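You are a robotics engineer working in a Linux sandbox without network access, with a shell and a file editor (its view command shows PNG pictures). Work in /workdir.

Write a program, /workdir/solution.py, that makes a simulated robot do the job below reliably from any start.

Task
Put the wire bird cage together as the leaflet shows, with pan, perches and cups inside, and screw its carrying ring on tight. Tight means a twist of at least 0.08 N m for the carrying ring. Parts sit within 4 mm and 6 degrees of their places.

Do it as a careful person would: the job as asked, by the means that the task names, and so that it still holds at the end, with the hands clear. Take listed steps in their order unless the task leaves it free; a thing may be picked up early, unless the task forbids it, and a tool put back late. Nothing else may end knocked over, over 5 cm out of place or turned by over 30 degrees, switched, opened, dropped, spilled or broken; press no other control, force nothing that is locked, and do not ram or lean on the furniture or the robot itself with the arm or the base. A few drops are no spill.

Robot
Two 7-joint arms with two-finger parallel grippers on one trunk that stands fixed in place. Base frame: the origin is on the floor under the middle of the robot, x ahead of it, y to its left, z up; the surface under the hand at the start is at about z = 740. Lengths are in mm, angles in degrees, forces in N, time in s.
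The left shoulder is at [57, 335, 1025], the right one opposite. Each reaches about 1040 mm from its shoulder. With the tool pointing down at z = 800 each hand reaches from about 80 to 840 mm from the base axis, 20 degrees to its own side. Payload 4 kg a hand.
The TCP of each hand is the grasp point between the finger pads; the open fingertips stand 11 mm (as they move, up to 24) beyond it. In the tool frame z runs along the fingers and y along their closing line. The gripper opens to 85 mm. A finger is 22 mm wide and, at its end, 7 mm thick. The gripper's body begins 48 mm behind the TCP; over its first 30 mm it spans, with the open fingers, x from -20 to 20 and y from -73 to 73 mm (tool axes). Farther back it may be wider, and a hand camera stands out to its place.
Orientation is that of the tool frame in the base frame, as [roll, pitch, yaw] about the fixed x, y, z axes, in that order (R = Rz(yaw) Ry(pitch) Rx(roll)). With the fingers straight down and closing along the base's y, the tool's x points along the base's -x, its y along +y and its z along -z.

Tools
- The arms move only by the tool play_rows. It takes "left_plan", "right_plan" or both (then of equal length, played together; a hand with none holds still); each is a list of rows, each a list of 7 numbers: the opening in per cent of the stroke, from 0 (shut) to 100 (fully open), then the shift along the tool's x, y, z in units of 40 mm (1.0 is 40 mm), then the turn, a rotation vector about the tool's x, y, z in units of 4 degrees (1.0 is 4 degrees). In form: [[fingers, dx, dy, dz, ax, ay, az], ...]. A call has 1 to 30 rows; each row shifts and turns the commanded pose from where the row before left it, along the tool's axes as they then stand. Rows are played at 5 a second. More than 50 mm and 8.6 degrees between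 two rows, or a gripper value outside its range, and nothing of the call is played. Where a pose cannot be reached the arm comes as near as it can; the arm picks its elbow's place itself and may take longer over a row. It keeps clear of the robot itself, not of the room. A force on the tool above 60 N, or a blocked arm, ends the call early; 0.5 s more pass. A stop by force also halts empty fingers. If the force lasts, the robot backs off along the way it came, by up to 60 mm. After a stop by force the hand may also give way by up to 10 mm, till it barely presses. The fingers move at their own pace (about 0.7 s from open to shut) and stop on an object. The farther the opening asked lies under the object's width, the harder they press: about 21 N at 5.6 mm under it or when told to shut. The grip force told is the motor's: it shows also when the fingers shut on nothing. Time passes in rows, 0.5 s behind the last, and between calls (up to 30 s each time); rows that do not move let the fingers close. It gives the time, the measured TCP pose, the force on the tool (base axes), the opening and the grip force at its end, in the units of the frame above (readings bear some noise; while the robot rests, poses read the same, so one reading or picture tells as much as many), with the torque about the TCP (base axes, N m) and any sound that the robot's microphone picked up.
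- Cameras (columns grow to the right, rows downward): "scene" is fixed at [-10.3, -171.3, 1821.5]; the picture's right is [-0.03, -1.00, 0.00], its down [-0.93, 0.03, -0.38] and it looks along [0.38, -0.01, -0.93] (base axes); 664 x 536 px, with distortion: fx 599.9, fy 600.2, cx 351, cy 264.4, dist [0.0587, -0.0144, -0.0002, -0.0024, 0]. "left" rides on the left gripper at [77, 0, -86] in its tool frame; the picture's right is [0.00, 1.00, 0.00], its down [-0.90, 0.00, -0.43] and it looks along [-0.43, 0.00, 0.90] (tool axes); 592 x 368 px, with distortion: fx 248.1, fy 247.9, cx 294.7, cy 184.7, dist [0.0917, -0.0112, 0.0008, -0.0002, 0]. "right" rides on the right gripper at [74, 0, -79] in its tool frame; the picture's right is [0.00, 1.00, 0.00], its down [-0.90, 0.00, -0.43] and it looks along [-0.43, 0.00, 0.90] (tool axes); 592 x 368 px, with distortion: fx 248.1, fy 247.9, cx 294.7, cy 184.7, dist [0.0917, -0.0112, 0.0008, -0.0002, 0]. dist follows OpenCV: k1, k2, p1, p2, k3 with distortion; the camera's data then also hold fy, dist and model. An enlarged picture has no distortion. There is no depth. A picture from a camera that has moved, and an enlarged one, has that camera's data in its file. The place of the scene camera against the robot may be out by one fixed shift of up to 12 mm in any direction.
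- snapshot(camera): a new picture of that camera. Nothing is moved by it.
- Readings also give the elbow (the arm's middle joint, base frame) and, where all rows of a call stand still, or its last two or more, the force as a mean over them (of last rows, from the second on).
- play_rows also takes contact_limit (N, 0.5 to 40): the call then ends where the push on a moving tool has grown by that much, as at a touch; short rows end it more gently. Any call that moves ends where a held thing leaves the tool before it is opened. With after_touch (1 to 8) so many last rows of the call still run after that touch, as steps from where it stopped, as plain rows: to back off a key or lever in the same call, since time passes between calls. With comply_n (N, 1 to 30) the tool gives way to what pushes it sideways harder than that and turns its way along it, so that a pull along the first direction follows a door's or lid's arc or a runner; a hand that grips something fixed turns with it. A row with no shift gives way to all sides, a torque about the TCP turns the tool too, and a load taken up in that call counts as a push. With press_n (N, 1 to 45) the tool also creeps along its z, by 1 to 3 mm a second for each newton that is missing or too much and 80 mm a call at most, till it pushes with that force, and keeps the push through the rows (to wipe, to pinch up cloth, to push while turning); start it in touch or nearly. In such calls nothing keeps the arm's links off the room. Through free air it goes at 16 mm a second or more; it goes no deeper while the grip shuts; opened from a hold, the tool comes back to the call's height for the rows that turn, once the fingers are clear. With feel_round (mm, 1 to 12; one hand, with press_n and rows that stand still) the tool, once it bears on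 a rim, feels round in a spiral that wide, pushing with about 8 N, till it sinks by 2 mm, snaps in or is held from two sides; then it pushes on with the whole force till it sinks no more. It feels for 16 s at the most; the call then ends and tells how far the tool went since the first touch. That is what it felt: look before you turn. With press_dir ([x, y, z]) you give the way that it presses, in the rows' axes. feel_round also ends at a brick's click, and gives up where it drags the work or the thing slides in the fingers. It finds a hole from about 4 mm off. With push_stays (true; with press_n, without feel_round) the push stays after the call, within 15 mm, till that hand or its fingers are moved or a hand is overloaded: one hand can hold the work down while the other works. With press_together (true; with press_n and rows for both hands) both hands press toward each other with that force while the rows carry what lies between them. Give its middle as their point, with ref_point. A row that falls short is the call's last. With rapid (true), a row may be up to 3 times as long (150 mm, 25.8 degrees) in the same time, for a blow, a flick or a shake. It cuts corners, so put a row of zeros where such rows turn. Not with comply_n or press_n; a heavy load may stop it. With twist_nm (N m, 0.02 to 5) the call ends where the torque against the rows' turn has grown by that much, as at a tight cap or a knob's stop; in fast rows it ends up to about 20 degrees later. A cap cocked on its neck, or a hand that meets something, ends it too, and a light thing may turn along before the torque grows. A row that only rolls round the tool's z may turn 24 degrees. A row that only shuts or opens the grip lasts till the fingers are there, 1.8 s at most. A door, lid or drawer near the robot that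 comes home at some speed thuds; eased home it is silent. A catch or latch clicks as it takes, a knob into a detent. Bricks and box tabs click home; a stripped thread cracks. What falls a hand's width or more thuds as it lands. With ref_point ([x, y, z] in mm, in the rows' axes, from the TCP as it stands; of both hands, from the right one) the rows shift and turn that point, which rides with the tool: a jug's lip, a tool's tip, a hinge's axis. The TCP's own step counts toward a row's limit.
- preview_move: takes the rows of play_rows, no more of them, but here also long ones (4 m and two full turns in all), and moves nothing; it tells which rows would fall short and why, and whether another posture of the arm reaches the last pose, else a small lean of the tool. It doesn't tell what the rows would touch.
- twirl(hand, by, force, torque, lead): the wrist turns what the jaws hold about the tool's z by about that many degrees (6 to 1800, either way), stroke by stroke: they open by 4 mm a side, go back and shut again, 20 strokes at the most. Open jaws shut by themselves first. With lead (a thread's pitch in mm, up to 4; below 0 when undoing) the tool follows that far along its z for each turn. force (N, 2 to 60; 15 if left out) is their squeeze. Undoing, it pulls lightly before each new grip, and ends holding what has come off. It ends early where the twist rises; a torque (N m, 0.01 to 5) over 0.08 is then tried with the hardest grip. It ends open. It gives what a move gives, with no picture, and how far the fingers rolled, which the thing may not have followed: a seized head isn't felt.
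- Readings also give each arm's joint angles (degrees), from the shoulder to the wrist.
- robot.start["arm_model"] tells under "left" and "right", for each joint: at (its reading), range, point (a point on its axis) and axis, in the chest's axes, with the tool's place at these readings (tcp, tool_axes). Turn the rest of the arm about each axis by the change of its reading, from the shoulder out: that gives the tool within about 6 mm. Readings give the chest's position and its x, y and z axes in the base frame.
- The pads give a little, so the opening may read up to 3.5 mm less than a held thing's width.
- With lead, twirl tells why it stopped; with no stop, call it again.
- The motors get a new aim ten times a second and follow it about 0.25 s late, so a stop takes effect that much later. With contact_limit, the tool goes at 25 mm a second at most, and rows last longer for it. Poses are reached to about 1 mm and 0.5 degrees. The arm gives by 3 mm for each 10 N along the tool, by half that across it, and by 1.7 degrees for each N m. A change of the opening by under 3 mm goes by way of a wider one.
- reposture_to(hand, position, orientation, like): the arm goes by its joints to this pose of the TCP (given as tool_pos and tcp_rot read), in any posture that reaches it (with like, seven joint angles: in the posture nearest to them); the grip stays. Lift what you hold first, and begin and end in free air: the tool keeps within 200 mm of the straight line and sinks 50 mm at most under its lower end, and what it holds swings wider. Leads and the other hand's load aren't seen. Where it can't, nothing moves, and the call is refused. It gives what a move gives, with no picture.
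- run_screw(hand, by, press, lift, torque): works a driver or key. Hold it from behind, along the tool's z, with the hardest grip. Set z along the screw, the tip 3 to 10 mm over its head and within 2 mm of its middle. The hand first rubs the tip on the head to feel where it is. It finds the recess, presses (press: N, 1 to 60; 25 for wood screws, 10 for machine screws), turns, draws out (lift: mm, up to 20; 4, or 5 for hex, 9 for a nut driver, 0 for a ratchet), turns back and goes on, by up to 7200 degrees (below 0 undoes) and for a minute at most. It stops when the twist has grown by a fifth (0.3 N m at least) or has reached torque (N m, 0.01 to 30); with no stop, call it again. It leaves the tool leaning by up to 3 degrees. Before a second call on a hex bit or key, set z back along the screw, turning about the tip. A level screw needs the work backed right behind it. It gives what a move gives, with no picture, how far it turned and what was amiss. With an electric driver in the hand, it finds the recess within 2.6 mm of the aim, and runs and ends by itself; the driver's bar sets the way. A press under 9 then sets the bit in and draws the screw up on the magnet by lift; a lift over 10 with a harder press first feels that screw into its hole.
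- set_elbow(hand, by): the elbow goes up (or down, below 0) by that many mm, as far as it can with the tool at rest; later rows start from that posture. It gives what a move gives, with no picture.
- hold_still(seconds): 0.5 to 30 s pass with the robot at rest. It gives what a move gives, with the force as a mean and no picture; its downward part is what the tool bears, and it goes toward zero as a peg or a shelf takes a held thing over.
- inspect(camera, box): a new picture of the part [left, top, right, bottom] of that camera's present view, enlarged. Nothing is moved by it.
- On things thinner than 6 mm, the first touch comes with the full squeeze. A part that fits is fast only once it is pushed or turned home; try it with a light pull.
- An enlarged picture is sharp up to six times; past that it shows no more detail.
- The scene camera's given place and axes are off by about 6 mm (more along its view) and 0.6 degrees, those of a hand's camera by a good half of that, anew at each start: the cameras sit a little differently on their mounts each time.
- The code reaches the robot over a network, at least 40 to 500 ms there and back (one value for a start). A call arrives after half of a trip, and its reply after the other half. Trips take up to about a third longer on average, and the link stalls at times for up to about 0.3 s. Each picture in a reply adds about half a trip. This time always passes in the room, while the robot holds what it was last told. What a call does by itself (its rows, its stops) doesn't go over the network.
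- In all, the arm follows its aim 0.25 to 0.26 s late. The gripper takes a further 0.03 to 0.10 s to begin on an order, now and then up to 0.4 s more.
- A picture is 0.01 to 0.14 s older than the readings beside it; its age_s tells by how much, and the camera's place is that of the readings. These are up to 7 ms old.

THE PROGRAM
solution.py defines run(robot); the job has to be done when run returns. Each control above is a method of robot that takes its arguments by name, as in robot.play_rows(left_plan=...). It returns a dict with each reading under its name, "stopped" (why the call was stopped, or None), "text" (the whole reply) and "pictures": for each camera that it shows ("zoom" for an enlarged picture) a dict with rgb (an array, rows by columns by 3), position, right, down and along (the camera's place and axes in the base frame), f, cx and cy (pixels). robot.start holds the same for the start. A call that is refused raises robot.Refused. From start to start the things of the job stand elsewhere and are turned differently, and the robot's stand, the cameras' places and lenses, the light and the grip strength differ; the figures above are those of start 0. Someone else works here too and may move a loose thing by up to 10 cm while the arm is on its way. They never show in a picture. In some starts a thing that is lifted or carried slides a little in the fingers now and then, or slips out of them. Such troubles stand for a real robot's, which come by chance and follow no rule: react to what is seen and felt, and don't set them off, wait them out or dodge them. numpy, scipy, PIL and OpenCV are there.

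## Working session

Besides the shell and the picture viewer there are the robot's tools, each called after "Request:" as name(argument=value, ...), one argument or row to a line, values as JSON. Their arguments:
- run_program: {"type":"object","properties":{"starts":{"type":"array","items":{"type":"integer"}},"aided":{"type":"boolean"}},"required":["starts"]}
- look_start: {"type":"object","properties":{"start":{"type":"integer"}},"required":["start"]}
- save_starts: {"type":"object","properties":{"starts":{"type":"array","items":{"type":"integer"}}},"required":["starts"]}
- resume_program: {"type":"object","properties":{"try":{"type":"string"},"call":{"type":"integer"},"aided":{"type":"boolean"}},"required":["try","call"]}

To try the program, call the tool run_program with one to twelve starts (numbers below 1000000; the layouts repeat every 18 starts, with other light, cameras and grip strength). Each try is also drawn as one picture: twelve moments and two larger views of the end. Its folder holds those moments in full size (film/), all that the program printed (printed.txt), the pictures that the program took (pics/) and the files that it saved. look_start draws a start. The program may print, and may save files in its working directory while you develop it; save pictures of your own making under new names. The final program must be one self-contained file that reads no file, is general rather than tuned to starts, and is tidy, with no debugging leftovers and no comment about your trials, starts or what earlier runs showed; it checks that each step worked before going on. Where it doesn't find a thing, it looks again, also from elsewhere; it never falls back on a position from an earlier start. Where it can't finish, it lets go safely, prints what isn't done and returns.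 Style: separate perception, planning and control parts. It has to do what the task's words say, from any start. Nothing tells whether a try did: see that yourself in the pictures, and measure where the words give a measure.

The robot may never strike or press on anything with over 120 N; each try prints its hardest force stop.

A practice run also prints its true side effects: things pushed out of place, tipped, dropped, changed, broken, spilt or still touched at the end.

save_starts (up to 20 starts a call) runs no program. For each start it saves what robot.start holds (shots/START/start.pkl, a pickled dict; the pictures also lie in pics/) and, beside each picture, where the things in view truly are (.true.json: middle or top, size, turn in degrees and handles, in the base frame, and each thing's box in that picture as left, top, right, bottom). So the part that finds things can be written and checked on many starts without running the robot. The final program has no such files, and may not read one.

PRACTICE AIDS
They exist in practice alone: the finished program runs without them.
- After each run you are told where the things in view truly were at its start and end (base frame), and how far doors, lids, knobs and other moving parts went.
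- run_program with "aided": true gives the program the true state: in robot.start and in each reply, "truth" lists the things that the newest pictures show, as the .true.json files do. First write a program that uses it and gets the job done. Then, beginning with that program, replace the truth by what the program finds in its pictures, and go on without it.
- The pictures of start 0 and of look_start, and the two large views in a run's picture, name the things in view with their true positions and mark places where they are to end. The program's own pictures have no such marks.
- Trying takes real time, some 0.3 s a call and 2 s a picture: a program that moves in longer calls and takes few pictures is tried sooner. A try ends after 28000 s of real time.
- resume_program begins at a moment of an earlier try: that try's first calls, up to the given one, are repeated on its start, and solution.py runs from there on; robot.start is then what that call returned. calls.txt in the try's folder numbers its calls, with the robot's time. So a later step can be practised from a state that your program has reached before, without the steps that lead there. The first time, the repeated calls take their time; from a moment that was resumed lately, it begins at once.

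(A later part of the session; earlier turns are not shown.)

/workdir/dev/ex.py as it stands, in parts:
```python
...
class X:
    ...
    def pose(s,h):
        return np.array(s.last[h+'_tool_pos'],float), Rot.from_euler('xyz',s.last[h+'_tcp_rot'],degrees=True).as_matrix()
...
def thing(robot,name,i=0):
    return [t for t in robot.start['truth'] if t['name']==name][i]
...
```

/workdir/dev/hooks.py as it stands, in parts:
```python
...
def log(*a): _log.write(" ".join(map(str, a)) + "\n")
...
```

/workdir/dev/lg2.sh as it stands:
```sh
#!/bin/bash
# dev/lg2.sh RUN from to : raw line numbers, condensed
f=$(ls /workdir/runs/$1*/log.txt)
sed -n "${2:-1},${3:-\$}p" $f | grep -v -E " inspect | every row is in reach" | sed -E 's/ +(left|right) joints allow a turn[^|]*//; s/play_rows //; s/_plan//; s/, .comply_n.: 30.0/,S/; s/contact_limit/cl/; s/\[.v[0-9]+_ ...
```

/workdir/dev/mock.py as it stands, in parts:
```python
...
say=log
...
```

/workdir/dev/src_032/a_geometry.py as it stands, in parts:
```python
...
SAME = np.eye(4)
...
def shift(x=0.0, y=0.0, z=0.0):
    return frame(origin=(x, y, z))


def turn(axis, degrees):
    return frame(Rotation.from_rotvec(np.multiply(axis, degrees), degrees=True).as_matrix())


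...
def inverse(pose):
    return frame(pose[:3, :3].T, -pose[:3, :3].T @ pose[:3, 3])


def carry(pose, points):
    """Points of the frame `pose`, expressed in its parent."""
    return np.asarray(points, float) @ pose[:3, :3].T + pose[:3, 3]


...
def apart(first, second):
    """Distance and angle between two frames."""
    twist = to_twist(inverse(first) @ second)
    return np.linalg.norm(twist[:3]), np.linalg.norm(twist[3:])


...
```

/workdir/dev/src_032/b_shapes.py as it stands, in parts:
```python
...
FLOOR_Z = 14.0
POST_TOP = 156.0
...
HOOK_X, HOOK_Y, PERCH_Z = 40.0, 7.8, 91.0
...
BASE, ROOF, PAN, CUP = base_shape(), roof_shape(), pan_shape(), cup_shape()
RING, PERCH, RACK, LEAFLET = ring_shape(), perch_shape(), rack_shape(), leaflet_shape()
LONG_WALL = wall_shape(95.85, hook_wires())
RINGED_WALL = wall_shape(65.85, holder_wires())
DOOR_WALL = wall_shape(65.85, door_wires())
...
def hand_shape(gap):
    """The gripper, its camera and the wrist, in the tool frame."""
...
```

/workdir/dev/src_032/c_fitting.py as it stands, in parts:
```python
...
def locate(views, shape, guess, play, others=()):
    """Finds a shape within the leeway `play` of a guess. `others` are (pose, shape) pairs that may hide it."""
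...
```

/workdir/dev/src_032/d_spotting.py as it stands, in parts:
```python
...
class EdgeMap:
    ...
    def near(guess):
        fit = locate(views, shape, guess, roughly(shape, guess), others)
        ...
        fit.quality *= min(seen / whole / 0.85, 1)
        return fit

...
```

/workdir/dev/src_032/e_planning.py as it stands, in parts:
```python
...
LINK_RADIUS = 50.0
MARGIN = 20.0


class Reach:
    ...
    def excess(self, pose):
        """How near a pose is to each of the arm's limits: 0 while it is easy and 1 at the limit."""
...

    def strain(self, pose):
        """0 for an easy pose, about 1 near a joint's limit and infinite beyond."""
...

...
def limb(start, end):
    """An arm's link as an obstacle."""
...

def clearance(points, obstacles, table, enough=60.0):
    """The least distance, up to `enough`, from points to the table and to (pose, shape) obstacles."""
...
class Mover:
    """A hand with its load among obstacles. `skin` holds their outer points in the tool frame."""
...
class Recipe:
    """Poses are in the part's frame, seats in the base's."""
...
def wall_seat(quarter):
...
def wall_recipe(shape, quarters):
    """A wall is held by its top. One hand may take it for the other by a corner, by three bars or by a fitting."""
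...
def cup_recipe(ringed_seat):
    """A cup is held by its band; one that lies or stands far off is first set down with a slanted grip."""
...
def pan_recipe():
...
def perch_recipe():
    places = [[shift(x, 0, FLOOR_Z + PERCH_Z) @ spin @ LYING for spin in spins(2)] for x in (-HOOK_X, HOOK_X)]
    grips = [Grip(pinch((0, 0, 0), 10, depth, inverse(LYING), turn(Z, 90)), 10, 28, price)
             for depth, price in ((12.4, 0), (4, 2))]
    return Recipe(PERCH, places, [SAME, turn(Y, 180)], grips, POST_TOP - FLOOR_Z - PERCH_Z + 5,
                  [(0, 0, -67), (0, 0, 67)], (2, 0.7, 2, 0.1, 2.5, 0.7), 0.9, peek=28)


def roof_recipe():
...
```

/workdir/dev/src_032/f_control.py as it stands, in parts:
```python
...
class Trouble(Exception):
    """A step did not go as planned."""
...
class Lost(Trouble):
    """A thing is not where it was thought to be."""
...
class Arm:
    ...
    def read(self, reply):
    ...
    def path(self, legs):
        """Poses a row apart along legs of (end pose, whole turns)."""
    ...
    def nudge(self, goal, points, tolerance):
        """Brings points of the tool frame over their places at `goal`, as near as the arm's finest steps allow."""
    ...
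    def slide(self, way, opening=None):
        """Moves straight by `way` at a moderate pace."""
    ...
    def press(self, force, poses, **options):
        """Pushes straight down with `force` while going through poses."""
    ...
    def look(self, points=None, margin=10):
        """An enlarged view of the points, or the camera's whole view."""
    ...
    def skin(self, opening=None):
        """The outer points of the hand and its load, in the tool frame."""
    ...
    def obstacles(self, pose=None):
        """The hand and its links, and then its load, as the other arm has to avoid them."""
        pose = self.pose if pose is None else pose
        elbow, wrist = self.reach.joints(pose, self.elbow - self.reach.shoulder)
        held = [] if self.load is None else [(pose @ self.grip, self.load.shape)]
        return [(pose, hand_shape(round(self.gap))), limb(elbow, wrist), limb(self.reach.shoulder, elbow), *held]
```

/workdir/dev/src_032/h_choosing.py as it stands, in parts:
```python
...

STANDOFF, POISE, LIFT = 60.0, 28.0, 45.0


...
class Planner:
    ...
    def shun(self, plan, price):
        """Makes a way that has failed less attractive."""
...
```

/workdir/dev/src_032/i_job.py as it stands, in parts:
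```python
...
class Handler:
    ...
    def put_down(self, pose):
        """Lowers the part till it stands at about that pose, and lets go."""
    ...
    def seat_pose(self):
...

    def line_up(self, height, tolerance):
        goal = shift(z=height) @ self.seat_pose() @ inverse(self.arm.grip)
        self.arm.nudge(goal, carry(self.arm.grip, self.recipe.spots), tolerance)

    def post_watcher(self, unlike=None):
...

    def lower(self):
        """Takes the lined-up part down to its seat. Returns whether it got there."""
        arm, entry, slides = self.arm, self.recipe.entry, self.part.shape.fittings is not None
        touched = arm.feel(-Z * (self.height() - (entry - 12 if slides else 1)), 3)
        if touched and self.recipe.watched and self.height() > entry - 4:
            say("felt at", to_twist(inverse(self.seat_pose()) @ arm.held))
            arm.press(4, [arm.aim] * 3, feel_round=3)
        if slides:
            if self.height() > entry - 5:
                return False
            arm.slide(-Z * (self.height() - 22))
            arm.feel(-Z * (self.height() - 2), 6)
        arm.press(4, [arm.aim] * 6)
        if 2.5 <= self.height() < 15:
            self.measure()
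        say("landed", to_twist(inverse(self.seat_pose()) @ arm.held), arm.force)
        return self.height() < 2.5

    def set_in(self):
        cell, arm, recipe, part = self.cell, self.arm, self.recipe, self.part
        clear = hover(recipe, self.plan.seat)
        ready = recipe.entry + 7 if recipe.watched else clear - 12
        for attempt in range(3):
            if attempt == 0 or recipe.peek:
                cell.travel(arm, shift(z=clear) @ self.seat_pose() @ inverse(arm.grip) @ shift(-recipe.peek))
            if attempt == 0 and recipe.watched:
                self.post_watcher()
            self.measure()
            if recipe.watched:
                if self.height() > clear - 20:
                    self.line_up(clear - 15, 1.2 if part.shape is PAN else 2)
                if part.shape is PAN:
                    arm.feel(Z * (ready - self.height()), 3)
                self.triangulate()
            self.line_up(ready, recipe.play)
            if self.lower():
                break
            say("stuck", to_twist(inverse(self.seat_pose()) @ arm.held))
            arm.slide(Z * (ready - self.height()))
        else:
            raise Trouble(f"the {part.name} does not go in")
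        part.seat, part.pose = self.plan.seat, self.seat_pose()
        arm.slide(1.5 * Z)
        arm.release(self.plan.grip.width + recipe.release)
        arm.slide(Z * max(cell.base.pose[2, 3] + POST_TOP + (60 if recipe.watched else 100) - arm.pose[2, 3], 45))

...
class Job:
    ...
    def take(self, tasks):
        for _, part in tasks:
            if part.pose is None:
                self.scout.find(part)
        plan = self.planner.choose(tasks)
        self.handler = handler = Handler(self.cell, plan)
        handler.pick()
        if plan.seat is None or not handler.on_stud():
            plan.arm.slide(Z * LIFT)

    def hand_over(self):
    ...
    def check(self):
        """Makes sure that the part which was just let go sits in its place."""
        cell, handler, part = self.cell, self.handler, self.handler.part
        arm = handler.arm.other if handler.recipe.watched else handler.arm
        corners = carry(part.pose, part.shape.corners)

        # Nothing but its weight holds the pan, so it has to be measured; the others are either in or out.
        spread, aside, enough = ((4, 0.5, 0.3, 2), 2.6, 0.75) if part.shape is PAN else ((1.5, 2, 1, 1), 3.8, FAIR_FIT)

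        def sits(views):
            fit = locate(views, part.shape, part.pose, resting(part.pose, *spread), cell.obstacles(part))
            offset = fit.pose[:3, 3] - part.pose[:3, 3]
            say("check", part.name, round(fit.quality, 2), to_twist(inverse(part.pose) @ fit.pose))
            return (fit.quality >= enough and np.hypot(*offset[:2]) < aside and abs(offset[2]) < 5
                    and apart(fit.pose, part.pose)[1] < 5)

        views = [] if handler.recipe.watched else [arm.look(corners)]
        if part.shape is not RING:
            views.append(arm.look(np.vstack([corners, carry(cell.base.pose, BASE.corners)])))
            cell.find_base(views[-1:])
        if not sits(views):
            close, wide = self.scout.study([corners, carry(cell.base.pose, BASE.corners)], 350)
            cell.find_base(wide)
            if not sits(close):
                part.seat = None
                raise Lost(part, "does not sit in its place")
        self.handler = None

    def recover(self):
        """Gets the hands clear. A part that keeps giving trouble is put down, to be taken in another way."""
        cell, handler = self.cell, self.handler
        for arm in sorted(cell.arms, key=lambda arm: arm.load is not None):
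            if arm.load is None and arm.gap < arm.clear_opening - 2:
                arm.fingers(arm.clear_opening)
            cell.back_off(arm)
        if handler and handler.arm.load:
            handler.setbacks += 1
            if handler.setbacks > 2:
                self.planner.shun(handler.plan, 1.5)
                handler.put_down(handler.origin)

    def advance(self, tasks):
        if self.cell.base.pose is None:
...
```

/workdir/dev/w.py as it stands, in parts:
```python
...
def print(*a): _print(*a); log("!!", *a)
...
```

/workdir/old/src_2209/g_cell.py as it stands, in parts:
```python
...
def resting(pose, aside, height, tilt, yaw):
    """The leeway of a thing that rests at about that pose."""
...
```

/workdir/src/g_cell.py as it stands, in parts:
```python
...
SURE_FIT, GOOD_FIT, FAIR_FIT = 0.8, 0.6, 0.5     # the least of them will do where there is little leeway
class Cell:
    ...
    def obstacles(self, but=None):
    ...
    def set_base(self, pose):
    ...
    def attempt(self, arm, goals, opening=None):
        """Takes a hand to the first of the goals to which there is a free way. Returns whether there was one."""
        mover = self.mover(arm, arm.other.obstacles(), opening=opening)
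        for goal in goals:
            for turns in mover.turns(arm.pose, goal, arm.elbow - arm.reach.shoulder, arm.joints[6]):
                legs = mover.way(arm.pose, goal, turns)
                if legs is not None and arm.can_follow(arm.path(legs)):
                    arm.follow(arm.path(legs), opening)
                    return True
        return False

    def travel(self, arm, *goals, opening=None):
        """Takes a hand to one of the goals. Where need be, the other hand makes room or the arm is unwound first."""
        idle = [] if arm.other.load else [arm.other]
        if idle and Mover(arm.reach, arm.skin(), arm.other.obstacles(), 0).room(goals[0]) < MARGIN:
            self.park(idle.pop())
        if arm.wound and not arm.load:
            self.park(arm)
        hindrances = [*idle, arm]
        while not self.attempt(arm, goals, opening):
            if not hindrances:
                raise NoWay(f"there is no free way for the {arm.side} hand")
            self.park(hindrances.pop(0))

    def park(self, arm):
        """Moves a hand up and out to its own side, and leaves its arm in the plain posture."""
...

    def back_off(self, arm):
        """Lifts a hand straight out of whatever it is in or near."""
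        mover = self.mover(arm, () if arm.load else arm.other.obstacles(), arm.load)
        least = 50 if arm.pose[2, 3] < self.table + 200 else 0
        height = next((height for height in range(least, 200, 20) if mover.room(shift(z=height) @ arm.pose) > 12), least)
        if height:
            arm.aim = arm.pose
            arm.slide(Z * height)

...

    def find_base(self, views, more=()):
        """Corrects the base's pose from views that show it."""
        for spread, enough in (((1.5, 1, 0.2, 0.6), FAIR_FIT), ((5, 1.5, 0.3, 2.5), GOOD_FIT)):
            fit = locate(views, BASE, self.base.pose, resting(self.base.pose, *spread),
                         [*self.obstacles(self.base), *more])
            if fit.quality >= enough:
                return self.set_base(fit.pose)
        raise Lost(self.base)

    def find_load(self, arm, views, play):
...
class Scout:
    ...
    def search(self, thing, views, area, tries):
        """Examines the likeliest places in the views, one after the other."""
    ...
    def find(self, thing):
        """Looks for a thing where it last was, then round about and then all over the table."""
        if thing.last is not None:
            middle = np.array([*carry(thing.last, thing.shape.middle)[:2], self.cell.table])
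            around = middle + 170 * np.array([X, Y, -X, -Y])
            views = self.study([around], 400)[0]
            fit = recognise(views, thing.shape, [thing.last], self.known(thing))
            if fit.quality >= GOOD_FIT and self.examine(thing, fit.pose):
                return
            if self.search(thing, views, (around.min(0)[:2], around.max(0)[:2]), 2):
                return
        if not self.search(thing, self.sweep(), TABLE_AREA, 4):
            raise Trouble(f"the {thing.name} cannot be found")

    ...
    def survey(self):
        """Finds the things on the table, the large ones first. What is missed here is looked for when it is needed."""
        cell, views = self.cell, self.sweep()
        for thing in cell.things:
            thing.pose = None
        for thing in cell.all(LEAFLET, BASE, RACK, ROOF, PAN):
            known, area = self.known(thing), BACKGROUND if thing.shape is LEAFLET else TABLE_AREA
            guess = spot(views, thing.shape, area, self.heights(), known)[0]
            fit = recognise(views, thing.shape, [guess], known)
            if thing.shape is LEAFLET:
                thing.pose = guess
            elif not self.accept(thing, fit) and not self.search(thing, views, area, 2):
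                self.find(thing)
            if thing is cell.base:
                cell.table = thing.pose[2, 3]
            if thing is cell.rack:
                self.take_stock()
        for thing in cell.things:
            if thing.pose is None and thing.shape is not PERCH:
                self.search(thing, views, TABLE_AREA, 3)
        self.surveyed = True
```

```bash
cd /workdir; J=1 W=210 dev/lg2.sh 033_start91 137 216; J=0; W=200 dev/lg2.sh 033_start98 414 523 | grep -v '^[0-9]' | cut -c1-140; grep '## thing' runs/033_start98/log.txt
```

```text
>> set_in cpu 42
64 109.8 {right: 21}  r [503.5, -96.5, 949.7] [-179.5, 0.4, 6.2] F[0.4, -0.9, -1.0] gap 3.4 J[27, 31, -1, 83, 0, 66, -21]
66 114.7 {left: 18}  l [584.6, 12.2, 928.5] [180.0, 29.5, 71.9] F[-0.1, 1.0, -0.3] gap 85.1 J[6, 49, -24, 64, -12, 68, -89]
  fit 45 PAN q=1.00 n=96 [ 528.69 -152.57  915.9 ] yaw 6.14 lean 2.54 moved [-0.32  1.71 -4.36  1.48  1.93 -0.03] c67l
  fit 46 BASE q=0.90 n=600 [ 532.36 -152.7   741.71] yaw 6.50 lean 0.18 moved [ 1.47  0.87  0.58 -0.09  0.05  0.02] c67l
68 116.1 {right: 2,S}  r [505.7, -96.5, 935.5] [178.5, -1.7, 7.0] F[-0.4, -0.5, -1.4] gap 3.4 J[29, 31, 0, 86, 2, 62, -23]
69 117.0 {right: 1,S}  r [505.7, -95.6, 936.8] [178.6, -1.7, 6.6] F[1.0, 0.0, -1.1] gap 3.4 J[29, 31, 0, 85, 2, 63, -23]
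70 123.1 {right: 23,S, cl: 3}  r [504.5, -94.9, 801.2] [178.5, -1.7, 6.6] F[0.0, 0.3, 0.5] gap 0.2 J[29, 42, 0, 95, 3, 43, -24]
!! Setback: the pan has slipped out of the fingers.
>> recover cpu 43
71 124.1 {left: 5,S}  l [584.3, 12.3, 931.3] [-180.0, 29.5, 71.8] F[0.0, -0.1, 1.3] gap 85.1 J[6, 49, -24, 64, -13, 68, -89] STOP r2 the held thing left the tool; the commanded pose is now the measured one| sto
!! Setback: the left hand was stopped: r2 the held thing left the tool; the commanded pose is now the measured one.
>> recover cpu 43
72 125.8 {left: 5,S}  l [584.9, 12.7, 981.6] [179.9, 29.4, 71.8] F[-0.9, 0.3, 0.3] gap 85.1 J[6, 46, -24, 59, -13, 75, -91]
73 127.0 {right: 1}  r [504.6, -94.9, 801.3] [178.5, -1.7, 6.6] F[0.4, -0.7, -0.1] gap 27.9 J[29, 42, 0, 95, 3, 43, -24]
74 128.6 {right: 5,S}  r [504.6, -95.3, 851.3] [178.5, -1.8, 6.6] F[0.5, -0.2, 0.1] gap 27.9 J[29, 37, 0, 92, 3, 50, -24]
>> find pan cpu 43
76 131.9 {right: 11}  r [589.7, -261.1, 998.4] [179.5, 6.4, -59.9] F[-1.1, 0.9, -0.1] gap 84.9 J[12, 35, 15, 67, -14, 83, -57]
79 135.2 {right: 10}  r [464.9, -255.2, 998.0] [-180.0, 6.4, -120.1] F[-1.0, 0.1, 0.8] gap 84.9 J[29, 15, 28, 100, -14, 64, -116]
  fit 47 PAN q=0.99 n=353 [ 532.03 -152.54  756.03] yaw 6.56 lean 0.51 moved [  0.33  -1.18 -13.81  -0.23   0.42  -0.03] c77r
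>> examine pan  cpu 45
82 137.6 {right: 4}  r [496.7, -240.5, 977.1] [179.8, 6.2, -107.9] F[0.4, -0.8, 0.1] gap 84.9 J[25, 21, 25, 96, -16, 64, -103]
85 141.2 {right: 12}  r [606.4, -211.1, 977.5] [179.7, 6.7, -36.0] F[-0.5, -0.5, -0.2] gap 84.9 J[13, 41, 8, 60, -10, 85, -42]
  fit 48 PAN q=0.97 n=461 [ 531.49 -152.14  755.79] yaw 6.50 lean 0.55 moved [-0.49  0.45 -0.24 -0.05 -0.46 -0.06] c83r
  fit 49 PAN q=0.98 n=458 [ 531.04 -151.57  754.63] yaw 6.66 lean 0.32 moved [-2.5  -4.04  8.24 -0.14  0.29 -0.25] c83r
  fit 50 PAN q=0.98 n=458 [ 531.04 -151.57  754.64] yaw -173.35 lean 0.31 moved [ 3.21  3.04  6.4   0.15 -0.28  0.75] c83r
  fit 51 PAN q=0.64 n=418 [ 507.45 -154.05  754.24] yaw 6.45 lean 0.16 moved [-0.58 -4.14  8.92 -0.01 -0.15 -0.21] c83r
  fit 52 PAN q=0.91 n=93 [ 564.77 -150.01  729.46] yaw 96.46 lean 0.14 moved [ 1.4   3.49 -8.66 -0.03 -0.13 -1.05] c83r
>> choose  cpu 47
## plan pan right grip 0 cost 1.18 from [ 531.04 -151.57  754.63] yaw 6.66 lean 0.32 to [ 0.  0. 14.] yaw 180.00 lean 0.00
>> pick cpu 47
88 145.8 {right: 8}  r [517.8, -212.8, 844.3] [179.7, 0.4, 6.9] F[0.0, 0.7, -1.0] gap 27.9 J[14, 36, -1, 97, 1, 48, -8]
  fit 53 PAN q=0.99 n=188 [ 531.02 -152.1   755.55] yaw -173.40 lean 0.18 moved [ 0.09  0.53  0.91  0.03  0.34 -0.06] c89r
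90 147.6 {right: 4,S}  r [519.0, -214.0, 812.5] [179.8, -0.1, 6.3] F[-0.1, -0.2, -0.4] gap 27.9 J[14, 38, -1, 99, 1, 42, -9]
91 149.3 {right: 5,S, cl: 4}  r [517.5, -213.6, 784.9] [179.8, -0.1, 6.3] F[0.5, 0.7, -0.5] gap 27.9 J[14, 41, -1, 100, 1, 38, -9]
92 150.5 {right: 1}  r [517.6, -213.7, 785.2] [179.8, -0.1, 6.3] F[-0.6, 0.3, -0.8] gap 2.9 J[14, 41, -1, 100, 1, 38, -9]
93 152.1 {right: 5,S}  r [517.9, -213.9, 831.4] [179.7, -0.1, 6.3] F[0.1, 0.0, -1.0] gap 2.9 J[14, 36, -1, 99, 1, 45, -9]
>> set_in cpu 47
95 160.1 {left: 15}  l [477.4, 501.5, 1140.9] [-179.9, -0.2, -0.1] F[0.0, 1.3, 0.1] gap 85.1 J[-42, 22, -32, 65, 12, 96, 13]
!! Setback: the right hand cannot make room.
>> recover cpu 68
96 178.5 {right: 7,S}  r [517.2, -214.4, 940.8] [179.7, -0.1, 6.3] F[0.0, 0.2, -0.9] gap 2.9 J[13, 28, -1, 90, 1, 62, -9]
>> set_in cpu 68
98 179.7 {right: 2}  r [518.1, -214.1, 949.5] [-179.9, 0.0, 6.3] F[0.1, 0.7, -1.3] gap 2.9 J[13, 27, -1, 89, 1, 64, -8]
100 184.2 {left: 15}  l [586.4, 14.8, 928.7] [179.9, 29.5, 72.0] F[-0.2, 0.5, 0.7] gap 85.1 J[6, 49, -23, 64, -14, 68, -88]
  fit 54 PAN q=0.99 n=124 [ 531.88 -152.83  919.05] yaw -174.14 lean 0.69 moved [-0.28  0.41 -0.77  0.79 -0.15 -0.74] c101l
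  fit 55 BASE q=0.87 n=600 [ 532.37 -152.2   741.66] yaw 6.54 lean 0.18 moved [ 0.07  0.49 -0.05  0.05 -0.1   0.03] c101l
102 185.8 {right: 2,S}  r [518.0, -213.7, 934.5] [-179.5, -0.3, 6.8] F[-0.3, 0.0, -1.4] gap 2.9 J[13, 28, -2, 91, 0, 60, -8]
103 191.9 {right: 23,S, cl: 3}  r [519.8, -214.9, 798.5] [-179.5, -0.3, 6.8] F[-0.9, 0.7, -0.8] gap 2.9 J[13, 40, -1, 100, 1, 40, -7]
107 199.9 {left: 30}  l [473.3, 23.6, 945.0] [-152.9, -6.0, -151.3] F[0.1, 0.4, 0.8] gap 85.1 J[-21, 48, -78, 104, 49, 44, 78]
108 203.1 {left: 13}  l [428.1, 28.2, 951.3] [179.6, 29.7, 119.6] F[-0.4, 0.0, -0.1] gap 85.1 J[-23, 52, -93, 116, 72, 51, 142]
109 205.5 set_elbow {hand: left, by: 125.69472525624337}  l [428.0, 28.2, 950.6] [179.6, 29.6, 119.7] F[0.4, 0.0, 0.0] gap 85.1 J[-16, 28, -64, 117, 35, 25, 173]  
  fit 56 PAN q=1.00 n=576 [ 533.9  -153.24  768.44] yaw -172.82 lean 0.64 moved [-0.51  0.2  -0.94  0.31  0.19  0.81] c104l
  fit 57 BASE q=0.94 n=1627 [ 531.7  -152.3   741.57] yaw 6.45 lean 0.05 moved [-0.68 -0.02 -0.09  0.16  0.15 -0.09] c104l
112 208.3 {right: 1,S}  r [517.1, -214.2, 798.5] [-178.8, -0.2, 6.3] F[0.5, 0.8, -1.2] gap 2.9 J[12, 40, -2, 100, 0, 40, -7]
>> lower cpu 72
113 209.5 {right: 3,S, cl: 3}  r [517.5, -214.1, 785.8] [-178.8, -0.1, 6.3] F[-0.4, 0.1, -1.3] gap 2.9 J[12, 41, -2, 101, 0, 38, -7]
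114 211.4 {right: 6, press_n: 4}  r [517.3, -214.1, 785.2] [-178.8, -0.2, 6.3] F[-0.4, 0.0, 1.0] gap 2.9 J[12, 41, -2, 101, 0, 38, -7]
>> choose  cpu 96
!! Setback: the perch lies where no hand can take it to its place.
>> recover cpu 96
>> find perch cpu 96
  fit 89 PERCH q=0.89 n=161 [358.04   1.24 766.5 ] yaw -82.58 lean 89.92 moved [-0.67  0.27  0.48 -0.01  0.03  5.09] c248l
>> examine perch  cpu 97
  fit 90 PERCH q=0.88 n=433 [357.68   1.6  767.  ] yaw -82.72 lean 89.85 moved [-0.41  0.5   0.3  -0.07 -0.13 -6.56] c254l
  fit 91 PERCH q=0.89 n=292 [361.6    3.46 751.39] yaw 97.28 lean 90.15 moved [ 0.4  -0.66  1.05  0.16  0.37  0.97] c254l
  fit 92 PERCH q=0.00 n=0 [340.1    0.41 746.76] yaw 97.23 lean 90.00 moved [0. 0. 0. 0. 0. 0.] c254l
  fit 93 PERCH q=0.88 n=433 [357.69   1.6  766.99] yaw 97.29 lean 90.14 moved [ 3.81  7.01  0.19  0.13 -0.11  6.25] c254l
  fit 94 PERCH q=0.78 n=296 [372.63   4.87 751.36] yaw 97.29 lean 90.08 moved [ 0.51 -1.42 -1.14  0.09 -0.94 -0.43] c254l
>> choose  cpu 100
!! Setback: the perch lies where no hand can take it to its place.
>> recover cpu 101
>> find perch cpu 101
  fit 95 PERCH q=0.89 n=181 [357.96   1.74 766.5 ] yaw -82.60 lean 90.25 moved [-0.04 -0.51 -0.29  0.39  0.1  -7.95] c260l
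>> examine perch  cpu 102
  fit 96 PERCH q=0.87 n=434 [357.66   1.5  766.64] yaw -82.71 lean 89.88 moved [ 0.16  0.19  0.33 -0.35 -0.11 -5.88] c266l
  fit 97 PERCH q=0.89 n=290 [361.52   3.42 751.08] yaw 97.33 lean 90.05 moved [ 0.96 -1.9   0.82  0.05 -0.36  0.58] c266l
  fit 98 PERCH q=0.89 n=275 [345.8    1.4  751.09] yaw 97.38 lean 89.96 moved [-0.07  0.77 -0.72 -0.03 -0.61 -1.28] c266l
  fit 99 PERCH q=0.00 n=0 [337.54  -0.58 743.86] yaw 97.37 lean 90.00 moved [0. 0. 0. 0. 0. 0.] c266l
  fit 100 PERCH q=0.70 n=134 [379.97   5.09 747.04] yaw 94.50 lean 95.26 moved [-0.17 -3.53 -1.76  5.26 -3.41  0.03] c266l
>> choose  cpu 105
!! Setback: the perch lies where no hand can take it to its place.
>> recover cpu 105
>> find perch cpu 105
  fit 101 PERCH q=0.86 n=181 [357.89   1.52 766.83] yaw -82.67 lean 90.09 moved [-0.06  0.18 -0.24  0.22  0.04 -8.31] c272l
>> examine perch  cpu 106
  fit 102 PERCH q=0.89 n=433 [357.8    1.58 766.51] yaw -82.78 lean 89.90 moved [ 0.09 -0.32  0.08 -0.17 -0.09 -4.15] c278l
  fit 103 PERCH q=0.88 n=119 [340.89   0.92 748.38] yaw 97.78 lean 89.17 moved [-0.43 -2.85 -3.76 -0.83  0.08 -0.08] c278l
  fit 104 PERCH q=0.89 n=432 [357.65   1.56 766.49] yaw 97.30 lean 90.11 moved [ 2.4   6.51  0.37  0.08  0.52 -5.92] c278l
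  fit 105 PERCH q=0.81 n=263 [379.63   5.78 750.87] yaw 97.34 lean 89.90 moved [ 1.1  -2.03 -1.96 -0.1  -0.04  0.12] c278l
  fit 106 PERCH q=0.78 n=273 [334.74   0.02 750.84] yaw 97.30 lean 90.04 moved [ 0.02 -3.03 -0.79  0.04  0.44 -0.27] c278l
>> choose  cpu 109
!! Setback: the perch lies where no hand can take it to its place.
>> recover cpu 109
>> find perch cpu 109
  fit 107 PERCH q=0.89 n=182 [357.97   1.57 766.94] yaw -82.58 lean 90.06 moved [-0.21  0.38 -0.17  0.08  0.16 -7.74] c284l
>> examine perch  cpu 110
  fit 108 PERCH q=0.89 n=433 [357.39   1.31 766.33] yaw -82.96 lean 89.74 moved [ 0.54 -0.34  0.62 -0.18 -0.26 -5.31] c290l
  fit 109 PERCH q=0.83 n=141 [340.87   1.02 748.84] yaw 98.07 lean 88.81 moved [ 0.88 -1.86 -2.18 -1.19  1.54  0.04] c290l
  fit 110 PERCH q=0.90 n=432 [357.41   1.31 766.33] yaw 97.33 lean 90.24 moved [ 2.25  6.34  0.35  0.24  0.02 -4.59] c290l
  fit 111 PERCH q=0.80 n=245 [379.45   5.66 750.81] yaw 97.38 lean 90.00 moved [ 0.62  1.88 -0.95  0.   -0.06  0.14] c290l
  fit 112 PERCH q=0.48 n=75 [345.21 -23.52 742.82] yaw 98.35 lean 90.21 moved [ 1.12 -1.07  2.03  0.21  1.22 -0.  ] c290l
>> choose  cpu 113
## plan perch right grip 0 cost 2.66 from [357.41   1.31 766.33] yaw 97.33 lean 90.24 to [ 40.   0. 105.] yaw 0.00 lean 90.00
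>> pick cpu 113
  fit 113 PERCH q=0.98 n=189 [358.34   1.3  764.76] yaw -82.71 lean 89.82 moved [ 0.   -1.57 -0.93  0.05 -0.04  0.2 ] c299r
## thing leaflet [ 771.87 -184.28  736.57] yaw -94.24 lean 0.00
## thing base [ 462.52 -165.1   740.99] yaw 169.43 lean 0.04
## thing rack [421.93 125.36 741.4 ] yaw -82.38 lean 0.37
## thing door wall [303.78 144.51 751.54] yaw -82.49 lean 4.47
## thing ringed wall [377.41 154.25 751.36] yaw -82.58 lean 5.88
## thing long wall [472.11 166.67 751.31] yaw -82.52 lean 4.35
## thing long wall [541.27 176.01 747.43] yaw -82.59 lean 4.48
## thing perch [352.77  43.21 766.19] yaw -82.58 lean 89.91
## thing perch [358.6    0.66 766.17] yaw -82.61 lean 89.93
## thing roof [ 517.48 -459.87  750.66] yaw 86.67 lean 0.15
## thing pan [ 344.32 -440.96  748.69] yaw 86.93 lean 0.65
## thing cup [ 259.64 -565.21  752.03] yaw -86.25 lean 65.68
## thing cup [ 389.54 -633.87  751.92] yaw -9.19 lean 66.17
## thing carrying ring [ 435.53 -706.17  741.57] yaw -141.41 lean 0.13
```

```bash
cd /workdir; cat > dev/panstat.py <<'PYEOF'
import re,glob,sys,numpy as np
from scipy.spatial.transform import Rotation as R
def nums(s): return [float(x) for x in re.findall(r'-?\d+\.?\d*(?:e-?\d+)?',s)]
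for f in sorted(sum((glob.glob(f'/workdir/runs/{r}_start*/log.txt') for r in sys.argv[1:]),[])):
    L=open(f).read().split('\n')
    try: i=next(k for k,l in enumerate(L) if l.startswith('## check pan'))
    except StopIteration: continue
    j=max(k for k in range(i) if L[k].startswith('## landed'))
    def tool(l):
        m=re.search(r' r \[(.*?)\] \[(.*?)\]',l); return np.array(nums(m[1])),R.from_euler('xyz',nums(m[2]),degrees=True).as_matrix(),nums(m[2])
    def pan(l):
        m=re.search(r'n=\d+ \[(.*?)\] yaw (\S+) lean (\S+)',l); return np.array(nums(m[1])),float(m[2]),float(m[3])
    p,A,e=tool(L[j-1]); c,yaw,_=pan(L[i-1])
    k=max(k for k in range(j) if 'PAN q' in L[k]); 
    t=max(q for q in range(k) if re.search(r' r \[',L[q])); p0,A0,e0=tool(L[t]); c0,y0,l0=pan(L[k])
    flat=lambda A:R.from_euler('z',np.arctan2(A[1,0],A[0,0])).as_matrix()
    up=[tool(l)[0] for l in L[j+1:i] if re.search(r' r \[',l)]
    print(f.split('/')[-2],'after',(flat(A).T@(c-p)).round(1),round((yaw-e[2]+90)%180-90,1),'| held',(flat(A0).T@(c0-p0)).round(1),round((y0-e0[2]+90)%180-90,1),l0,'| tool rp',e[:2],'drift',[(flat(A).T@(u-p)).round(1)[:2].tolist() for u in up[:3]])
PYEOF
python3 dev/panstat.py 028 033
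```

```text
028_start72 after [ 19.8 -59.4 -28. ] -0.1 | held [ 20.4 -58.5 -29.2] -0.2 0.59 | tool rp [179.2, -0.1] drift [[-0.3, -0.2], [-0.3, -0.2], [0.1, 0.0]]
028_start74 after [ 22.4  59.6 -27.6] -0.2 | held [ 22.4  58.8 -25.8] -0.0 1.65 | tool rp [-179.5, 1.2] drift [[-0.1, -0.0], [-0.1, -0.0], [-0.0, 0.4]]
028_start75 after [ 22.3 -58.2 -27.4] 0.0 | held [ 22.1 -58.3 -26.8] -0.2 0.98 | tool rp [178.9, -0.4] drift [[-0.2, -0.0], [0.7, 0.6], [0.5, 0.3]]
028_start76 after [ 19.9  60.6 -28.9] -0.0 | held [ 20.6  58.1 -29.6] 0.5 0.66 | tool rp [-178.7, -0.2] drift [[0.0, 0.0], [-0.1, -0.1], [0.4, -0.1]]
028_start77 after [ 19.5  60.5 -29.9] 0.4 | held [ 18.7  59.6 -30.6] -0.1 0.08 | tool rp [-178.6, 0.3] drift [[-0.1, -0.2], [0.1, -0.2], [-0.6, 1.1]]
028_start78 after [ 18.9 -60.6 -27. ] -0.2 | held [ 19.4 -58.7 -28. ] -0.4 0.65 | tool rp [179.9, 0.0] drift [[0.5, -1.1], [-0.4, -0.4], [0.1, -0.4]]
028_start79 after [ 20.  -59.4 -29.2] -0.1 | held [ 19.1 -59.7 -29. ] -0.3 0.94 | tool rp [178.1, -0.7] drift [[-0.2, 0.1], [-0.5, -1.1], [0.5, -0.9]]
028_start81 after [ 21.7  60.5 -29.9] 0.5 | held [ 18.4  58.2 -33.4] 0.1 0.62 | tool rp [-179.1, 0.4] drift [[0.1, -0.1], [0.1, 0.3], [-1.3, 0.4]]
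033_start82 after [ 19.3  60.7 -31.2] 0.1 | held [ 18.5  59.  -30.7] 0.0 0.54 | tool rp [-178.6, 0.0] drift [[-0.3, 0.2], [-0.1, 0.0], [-1.3, 0.5]]
033_start83 after [ 15.8  61.6 -34.8] -0.1 | held [ 16.8  59.3 -35.9] 0.0 0.72 | tool rp [-175.5, -0.1] drift [[0.0, 0.0], [0.1, -0.1], [-0.9, 0.2]]
033_start84 after [ 20.6 -59.7 -31.2] 0.3 | held [ 21.5 -56.4 -30.3] 0.0 0.53 | tool rp [178.5, -0.5] drift [[-0.1, 0.0], [-0.1, 0.0], [-0.4, -0.1]]
033_start85 after [ 19.7 -58.4 -28.9] -0.1 | held [ 20.2 -57.7 -27.6] 0.2 0.54 | tool rp [179.1, 0.1] drift [[-0.1, 0.0], [-0.2, 0.3], [0.6, 0.3]]
033_start86 after [ 20.3  58.9 -29.6] 0.2 | held [ 20.3  58.5 -28.8] -0.0 0.28 | tool rp [-179.4, 0.1] drift [[-0.1, 1.0], [-0.2, 0.2], [-0.5, -0.2]]
033_start87 after [ 21.9  60.7 -26.9] -0.2 | held [ 21.8  59.3 -26.7] -0.1 0.58 | tool rp [-179.1, -0.1] drift [[-0.0, 0.6], [0.1, 0.6], [-1.0, 0.6]]
033_start88 after [ 20.4 -61.6 -28.9] 0.1 | held [ 24.6 -61.9 -30.5] 1.4 1.58 | tool rp [177.4, 0.5] drift [[0.1, 0.0], [0.2, -0.7], [2.0, -0.7]]
033_start91 after [ 21.   60.9 -29.6] 0.1 | held [ 21.3  59.6 -30.1] 0.4 0.64 | tool rp [-178.8, -0.2] drift [[0.0, 0.0], [-0.0, -0.1], [0.4, 0.4]]
033_start92 after [ 21.8  59.3 -28.8] -0.1 | held [ 21.2  58.7 -29.1] 0.1 0.5 | tool rp [-179.6, 0.1] drift [[-0.2, 1.1], [-0.4, 1.0], [0.2, 0.2]]
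033_start97 after [ 22.3 -58.4 -28.5] -0.2 | held [ 20.  -59.8 -29. ] -0.3 0.3 | tool rp [178.7, -1.0] drift [[-0.1, 0.0], [-0.1, 0.0], [-0.0, -0.4]]
033_start98 after [ 19.5 -58.4 -30. ] -0.3 | held [ 20.8 -60.1 -30. ] -0.2 0.32 | tool rp [179.1, -0.5] drift [[-0.1, -0.0], [-0.1, -0.0], [-0.7, 0.1]]
```

```bash
cd /workdir/dev; cat > t5.py <<'PYEOF'
import mock; from mock import *
base=[(SAME,BASE)]
walls=[(wall_seat(0),LONG_WALL),(wall_seat(2),LONG_WALL),(wall_seat(1),RINGED_WALL),(wall_seat(3),DOOR_WALL)]
perches=[(p[0],PERCH) for p in perch_recipe().places]
def room(tool,gap,obs): return min(clearance(carry(shift(z=h)@tool,hand_shape(round(gap)).skin),obs,-np.inf) for h in (0,15,30,60))
for name,rec,obs in (('pan',pan_recipe(),base),('long',wall_recipe(LONG_WALL,(0,)),base+walls[1:2]),('ringed',wall_recipe(RINGED_WALL,(1,)),base+walls[:2]),('perch',perch_recipe(),base+walls+perches[1:]),('cup',cup_recipe(wall_seat(1)),base+walls+perches),('roof',roof_recipe(),base+walls)):
    for gi,g in enumerate(rec.grips[:4] if name in('long','ringed') else rec.grips[:2]):
        for seat in rec.places[0]:
            print(name,gi,[round(room(seat@g.pose@shift(z=15)@turn(Y,a)@shift(z=-15),g.width,obs),1) for a in (-18,-12,-8,-4,0,4,8,12,18)], 'open',round(room(seat@g.pose,g.width+rec.release,obs),1))
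PYEOF
python3 t5.py | sed 's/np.float64//g; s/[()]//g'
```

```text
pan 0 [-3.2, -3.2, -3.2, 1.5, 5.9, 5.2, -2.4, -2.9, -3.8] open 5.8
pan 0 [-3.2, -3.2, -3.2, 1.5, 5.9, 5.2, -2.4, -2.9, -3.8] open 5.8
pan 1 [-3.2, -3.2, -3.2, 1.5, 5.9, 5.2, -2.4, -2.9, -3.8] open 5.8
pan 1 [-3.2, -3.2, -3.2, 1.5, 5.9, 5.2, -2.4, -2.9, -3.8] open 5.8
long 0 [40.5, 50.8, 58.1, 60.0, 60.0, 60.0, 60.0, 60.0, 53.5] open 60.0
long 1 [60.0, 60.0, 60.0, 60.0, 58.9, 52.3, 45.7, 39.1, 29.2] open 58.9
long 2 [60.0, 54.9, 48.2, 41.5, 34.8, 28.1, 21.2, 14.1, 3.2] open 34.8
long 3 [40.9, 30.8, 23.9, 16.8, 9.6, 2.3, -2.6, -2.6, -4.8] open 9.6
ringed 0 [35.8, 39.0, 41.4, 43.8, 46.2, 43.8, 41.4, 39.0, 35.8] open 46.4
ringed 1 [43.0, 45.9, 43.5, 41.2, 38.9, 36.8, 34.3, 31.5, 26.9] open 39.1
ringed 2 [42.2, 38.9, 36.6, 33.7, 30.9, 27.6, 24.2, 21.1, 15.0] open 30.9
ringed 3 [34.6, 30.0, 26.6, 23.4, 19.7, 15.4, 11.1, 7.2, 4.0] open 19.8
perch 0 [2.8, 2.8, 2.8, 2.8, 2.8, 2.8, 2.8, 2.8, 2.8] open 0.4
perch 0 [2.8, 2.8, 2.8, 2.8, 2.8, 2.8, 2.8, 2.8, 2.8] open 0.4
perch 1 [2.9, 4.1, 5.2, 6.2, 7.0, 6.2, 5.2, 4.1, 2.9] open 5.5
perch 1 [2.9, 4.1, 5.2, 6.2, 7.0, 6.2, 5.2, 4.1, 2.9] open 5.5
cup 0 [-2.6, -1.7, 0.0, 1.6, 3.0, 3.3, 2.5, 1.9, 1.0] open 3.8
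cup 0 [1.0, 1.9, 2.5, 3.3, 3.0, 1.6, 0.0, -1.7, -2.6] open 3.8
roof 0 [60.0, 60.0, 60.0, 60.0, 60.0, 60.0, 60.0, 60.0, 60.0] open 60.0
roof 0 [60.0, 60.0, 60.0, 60.0, 60.0, 60.0, 60.0, 60.0, 60.0] open 60.0
roof 1 [60.0, 60.0, 60.0, 60.0, 60.0, 60.0, 60.0, 60.0, 60.0] open 60.0
roof 1 [60.0, 60.0, 60.0, 60.0, 60.0, 60.0, 60.0, 60.0, 60.0] open 60.0
```

```bash
cd /workdir; python3 - <<'PYEOF'
import sys
sys.path.insert(0,'/workdir/dev'); from p import sub
# spin of round things
sub('c_fitting.py', '''    pose = guess
    for share in (1, 0.3):''', '''    if shape in (CUP, PERCH):
        play = np.diag([1, 1, 1, 1, 1, 0.01]) @ play    # their spin does not show
    pose = guess
    for share in (1, 0.3):''')
sub('e_planning.py', '''    return Recipe(PERCH, places, [SAME, turn(Y, 180)], grips, POST_TOP - FLOOR_Z - PERCH_Z + 5,''',
'''    stances = [turn(Z, roll) @ turn(Y, flip) for roll in (0, -8, 8, -20, 20, -35, 35) for flip in (0, 180)]
    return Recipe(PERCH, places, stances, grips, POST_TOP - FLOOR_Z - PERCH_Z + 5,''')
# goals inside the other arm
sub('g_cell.py', '''        mover = self.mover(arm, arm.other.obstacles(), opening=opening)
        for goal in goals:
''', '''        mover = self.mover(arm, arm.other.obstacles(), opening=opening)
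        for goal in (goal for goal in goals if arm.room_from_other(goal, opening) > 5):
''')
sub('g_cell.py', '''        if idle and Mover(arm.reach, arm.skin(), arm.other.obstacles(), 0).room(goals[0]) < MARGIN:''',
 '''        if idle and arm.room_from_other(goals[0], opening) < MARGIN:''')
sub('f_control.py', '''        return [(pose, hand_shape(round(self.gap))), limb(elbow, wrist), limb(self.reach.shoulder, elbow), *held]
''', '''        return [(pose, hand_shape(round(self.gap))), limb(elbow, wrist), limb(self.reach.shoulder, elbow), *held]

    def room_from_other(self, pose, opening=None):
        return Mover(self.reach, self.skin(opening), self.other.obstacles(), -np.inf).room(pose)
''')
sub('g_cell.py', '''    def back_off(self, arm):
        """Lifts a hand straight out of whatever it is in or near."""
        mover = self.mover(arm, () if arm.load else arm.other.obstacles(), arm.load)
        least = 50 if arm.pose[2, 3] < self.table + 200 else 0
        height = next((height for height in range(least, 200, 20) if mover.room(shift(z=height) @ arm.pose) > 12), least)
        if height:
''', '''    def back_off(self, arm):
        """Lifts a hand straight out of whatever it is in or near."""
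        mover = self.mover(arm, () if arm.load else arm.other.obstacles(), arm.load)
        least = LIFT if arm.pose[2, 3] < self.table + 200 else 0
        poses = ((height, shift(z=height) @ arm.pose) for height in np.arange(least, 200, 20))
        height = next((height for height, pose in poses if mover.room(pose) > 12 and arm.reach.excess(pose).max() < 1), least)
        if height:
''')
sub('h_choosing.py', '''STANDOFF, POISE, LIFT = 60.0, 28.0, 45.0
''', '''STANDOFF, POISE = 60.0, 28.0
''')
sub('e_planning.py', '''MARGIN = 20.0
''', '''MARGIN, LIFT = 20.0, 45.0
''')
sub('i_job.py', '''            plan.arm.slide(Z * LIFT)
''', '''            self.cell.back_off(plan.arm)
''')
sub('g_cell.py', '''        """Looks for a thing where it last was, then round about and then all over the table."""
        if thing.last''', '''        """Looks for a thing where it last was, then round about and then all over the table."""
        for arm in self.cell.arms:
            if arm.load:
                self.cell.park(arm)
        if thing.last''')
sub('g_cell.py', '''    def find_base(self, views, more=()):
        """Corrects the base's pose from views that show it."""
        for spread, enough in (((1.5, 1, 0.2, 0.6), FAIR_FIT), ((5, 1.5, 0.3, 2.5), GOOD_FIT)):
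            fit = locate(views, BASE, self.base.pose, resting(self.base.pose, *spread),
                         [*self.obstacles(self.base), *more])
            if fit.quality >= enough:
                return self.set_base(fit.pose)
        raise Lost(self.base)
''', '''    def sees_base(self, views, more=()):
        """Corrects the base's pose if the views show it near where it was. Returns whether they do."""
        for spread, enough in (((1.5, 1, 0.2, 0.6), FAIR_FIT), ((5, 1.5, 0.3, 2.5), GOOD_FIT)):
            fit = locate(views, BASE, self.base.pose, resting(self.base.pose, *spread),
                         [*self.obstacles(self.base), *more])
            if fit.quality >= enough:
                self.set_base(fit.pose)
                return True
        return False

    def find_base(self, views, more=()):
        if not self.sees_base(views, more):
            raise Lost(self.base)
''')
sub('i_job.py', '''        views = [] if handler.recipe.watched else [arm.look(corners)]
        if part.shape is not RING:
            views.append(arm.look(np.vstack([corners, carry(cell.base.pose, BASE.corners)])))
            cell.find_base(views[-1:])
        if not sits(views):
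''', '''        views = [] if handler.recipe.watched else [arm.look(corners)]
        if part.shape is not RING:
            views.append(arm.look(np.vstack([corners, carry(cell.base.pose, BASE.corners)])))
        if not ((part.shape is RING or cell.sees_base(views[-1:])) and sits(views)):
''')
sub('i_job.py', '''    def lower(self):
''', '''    def awkward(self):
        """Whether the part has slid so far in the fingers that the hand cannot take it to its seat."""
        cell, arm = self.cell, self.arm
        if self.plan.seat is None or cell.base.pose is None or apart(inverse(arm.grip), self.plan.grip.pose)[1] < 5:
            return False
        hand = Mover(arm.reach, hand_shape(round(arm.gap)).skin, cell.obstacles(), cell.table)
        poses = [shift(z=height) @ self.seat_pose() @ inverse(arm.grip) for height in (0, 30, 60)]
        return any(hand.room(pose) < 0 or np.isinf(arm.reach.strain(pose)) for pose in poses)

    def lower(self):
''')
sub('i_job.py', '''    def line_up(self, height, tolerance):
        goal''', '''    def line_up(self, height, tolerance):
        if self.awkward():
            raise Trouble(f"the {self.part.name} has slid in the fingers")
        goal''')
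sub('i_job.py', '''    def set_in(self):
''', '''    def centre(self):
        """Shifts the pan, which nothing guides, to the middle of the floor on which it has landed."""
        cell, arm = self.cell, self.arm
        for _ in range(2):
            view = arm.other.look(np.vstack([carry(arm.held, PAN.corners), carry(cell.base.pose, BASE.corners)]))
            cell.find_base([view], [(arm.held, PAN)])
            seat = self.seat_pose()
            fit = locate([view], PAN, seat, resting(seat, 3, 0.5, 0.3, 1.5), cell.obstacles())
            offset = (seat - fit.pose)[:3, 3] * (1, 1, 0)
            say("centre", round(fit.quality, 2), offset)
            if fit.quality < SURE_FIT or np.linalg.norm(offset) < 1.4:
                break
            goal = shift(*offset, ) @ shift(z=3) @ arm.pose
            arm.slide(3 * Z)
            arm.nudge(goal, [(0, 0, 0)], 0.5)
            arm.press(4, [arm.aim] * 6)

    def set_in(self):
''')
sub('i_job.py', "goal = shift(*offset, ) @ shift(z=3) @ arm.pose", "goal = shift(*(offset + 3 * Z)) @ arm.pose")
sub('i_job.py', '''        part.seat, part.pose = self.plan.seat, self.seat_pose()
''', '''        if part.shape is PAN:
            self.centre()
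        part.seat, part.pose = self.plan.seat, self.seat_pose()
''')
sub('i_job.py', '''                self.planner.shun(handler.plan, 1.5)
                handler.put_down(handler.origin)
''', '''                self.planner.shun(handler.plan, 1.5)
            if handler.setbacks > 2 or handler.awkward():
                handler.put_down(handler.origin)
''')
PYEOF
grep -n "LIFT" src/*.py; cd dev; time bash all3.sh t3.py 2>&1 | grep -v -i "warn\|stopped = "
```

```text
src/e_planning.py:7:MARGIN, LIFT = 20.0, 45.0
src/g_cell.py:77:        least = LIFT if arm.pose[2, 3] < self.table + 200 else 0
src/h_choosing.py:53:        outside, lifted = standoff(arm, grip, tool), shift(z=LIFT + part.shape.radius / 3) @ tool
0 pan:r0/1.2 long:l5/0.6 long:r1/0.9 door:r0/0.4 ring:r4/1.2 perc:r0/1.5 perc:r0/1.5 cup:r0/1.5 cup:rH3/2.7 cup:r0/0.1 roof:r7/0.1 carr:r0/0.1 t=448 calls=303 cpu=32
1 pan:r1/1.1 long:l2/0.8 long:l7/2.0 door:r1/0.6 ring:l3/1.6 perc:r0/1.5 perc:r0/1.5 cup:r0/0.1 cup:r0/0.2 roof:r7/0.1 carr:r0/0.2 t=423 calls=289 cpu=27
2 pan:r0/1.2 long:l4/0.4 long:l1/0.9 door:l0/0.4 ring:lH8/3.5 ->r4/0.9 perc:r0/1.4 perc:r0/1.4 cup:r0/0.0 cup:l0/0.4 roof:r0/0.1 carr:r0/0.5 t=408 calls=295 cpu=33
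3 pan:r1/1.2 long:l0/0.4 long:r1/2.7 door:r0/0.6 ring:l5/0.7 perc:r0/1.5 perc:r0/1.5 cup:r0/0.2 cup:r0/0.2 roof:r1/0.2 carr:rH5/1.2 carr:r0/0.5 t=449 calls=305 cpu=30
4 pan:r0/1.4 long:l2/0.9 long:r1/3.8 ring:r1/0.7 door:r0/1.2 perc:r0/1.5 perc:r0/1.5 cup:r0/0.2 cup:rH3/1.6 cup:r0/0.0 roof:r3/0.1 carr:r0/0.1 t=443 calls=301 cpu=37
5 pan:r0/1.1 long:l1/0.6 long:l6/1.0 ring:l4/0.6 door:l3/2.0 perc:r0/1.6 perc:r0/2.5 cup:r0/0.1 cup:r0/0.7 roof:r9/0.3 carr:r0/0.5 t=380 calls=280 cpu=26
6 pan:r1/1.4 long:l4/0.4 long:l2/1.1 door:l0/0.5 ring:r4/1.3 perc:r0/1.4 perc:l0/2.7 cup:r0/0.2 cup:r0/0.5 roof:r0/0.3 carr:r0/0.2 t=420 calls=290 cpu=28
7 pan:r1/1.4 long:l4/0.4 long:r1/2.6 door:r0/0.6 ring:l5/0.8 perc:r0/1.5 perc:l0/1.5 cup:r0/0.3 cup:r0/0.3 roof:r7/0.2 carr:rH8/2.1 carr:r0/0.2 t=453 calls=308 cpu=30
8 pan:r1/1.2 long:l1/0.7 long:l6/1.4 door:r0/0.6 ring:l5/0.6 perc:r0/1.5 perc:r0/2.7 cup:rH3/1.9 cup:r0/0.0 cup:rH4/2.1 cup:r0/0.0 roof:r4/0.1 carr:r0/0.1 t=461 calls=319 cpu=45
9 pan:r0/1.0 long:l6/0.8 long:r1/2.1 ring:r1/0.8 door:r4/1.0 perc:r0/1.4 perc:r0/1.4 cup:r0/0.0 cup:rH5/3.8 cup:r0/0.1 roof:r7/0.1 carr:r0/0.1 t=454 calls=304 cpu=37
10 pan:r0/1.2 long:l5/0.6 long:l1/0.9 ring:l4/0.5 door:r4/1.0 perc:r0/1.5 perc:l0/1.6 cup:r0/0.0 cup:r0/0.2 roof:r0/0.1 carr:r0/0.2 t=390 calls=283 cpu=24
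11 pan:r1/1.0 long:l0/0.7 long:lH2/1.2 ->r4/0.5 door:r1/0.8 ring:l5/0.9 perc:r0/1.5 perc:r0/1.5 cup:r0/0.0 cup:r0/0.4 roof:r1/0.2 carr:rH3/3.3 ->l-6/1.0 carr:r0/0.1 t=481 calls=326 cpu=53
12 pan:r1/1.1 long:l0/0.4 long:l5/1.1 ring:l4/0.6 door:r1/0.8 perc:r0/1.5 perc:r0/1.6 cup:r0/0.1 cup:r0/0.2 roof:r0/0.1 carr:r0/0.1 t=398 calls=282 cpu=29
13 pan:r1/1.9 long:l0/0.5 long:r1/2.2 door:r0/0.6 ring:l5/0.7 perc:r0/1.5 perc:l0/1.5 cup:r0/0.9 cup:rH1/2.2 cup:r0/0.3 roof:r8/0.2 carr:r0/0.9 t=452 calls=309 cpu=39
14 pan:r0/1.2 long:l0/0.6 long:r1/1.4 ring:l4/0.5 door:r0/0.6 perc:r0/1.6 perc:l0/2.1 cup:r0/0.1 cup:r0/0.4 roof:r8/0.1 carr:r0/0.2 t=452 calls=295 cpu=27
15 pan:r0/1.7 long:l4/0.4 long:l1/0.8 door:l1/0.6 ring:l6/1.3 perc:r0/1.4 perc:r0/1.6 cup:r0/0.1 cup:l0/0.3 roof:r2/0.2 carr:r0/0.1 t=404 calls=287 cpu=26
16 pan:r1/2.3 long:l5/0.6 long:r1/1.0 door:r0/0.4 ring:r4/1.2 perc:r0/1.5 perc:r0/1.5 cup:r0/0.1 cup:rH5/4.3 cup:r0/0.4 roof:r1/0.1 carr:r0/0.1 t=449 calls=304 cpu=30
17 pan:r0/0.9 long:l6/0.8 long:l3/3.3 door:r4/0.8 ring:l2/0.8 perc:r0/1.4 perc:r0/1.6 cup:r0/0.2 cup:r0/0.4 roof:r1/0.1 carr:r0/0.1 t=433 calls=287 cpu=28
real	4m54.361s
user	9m29.142s
sys	0m0.895s
```

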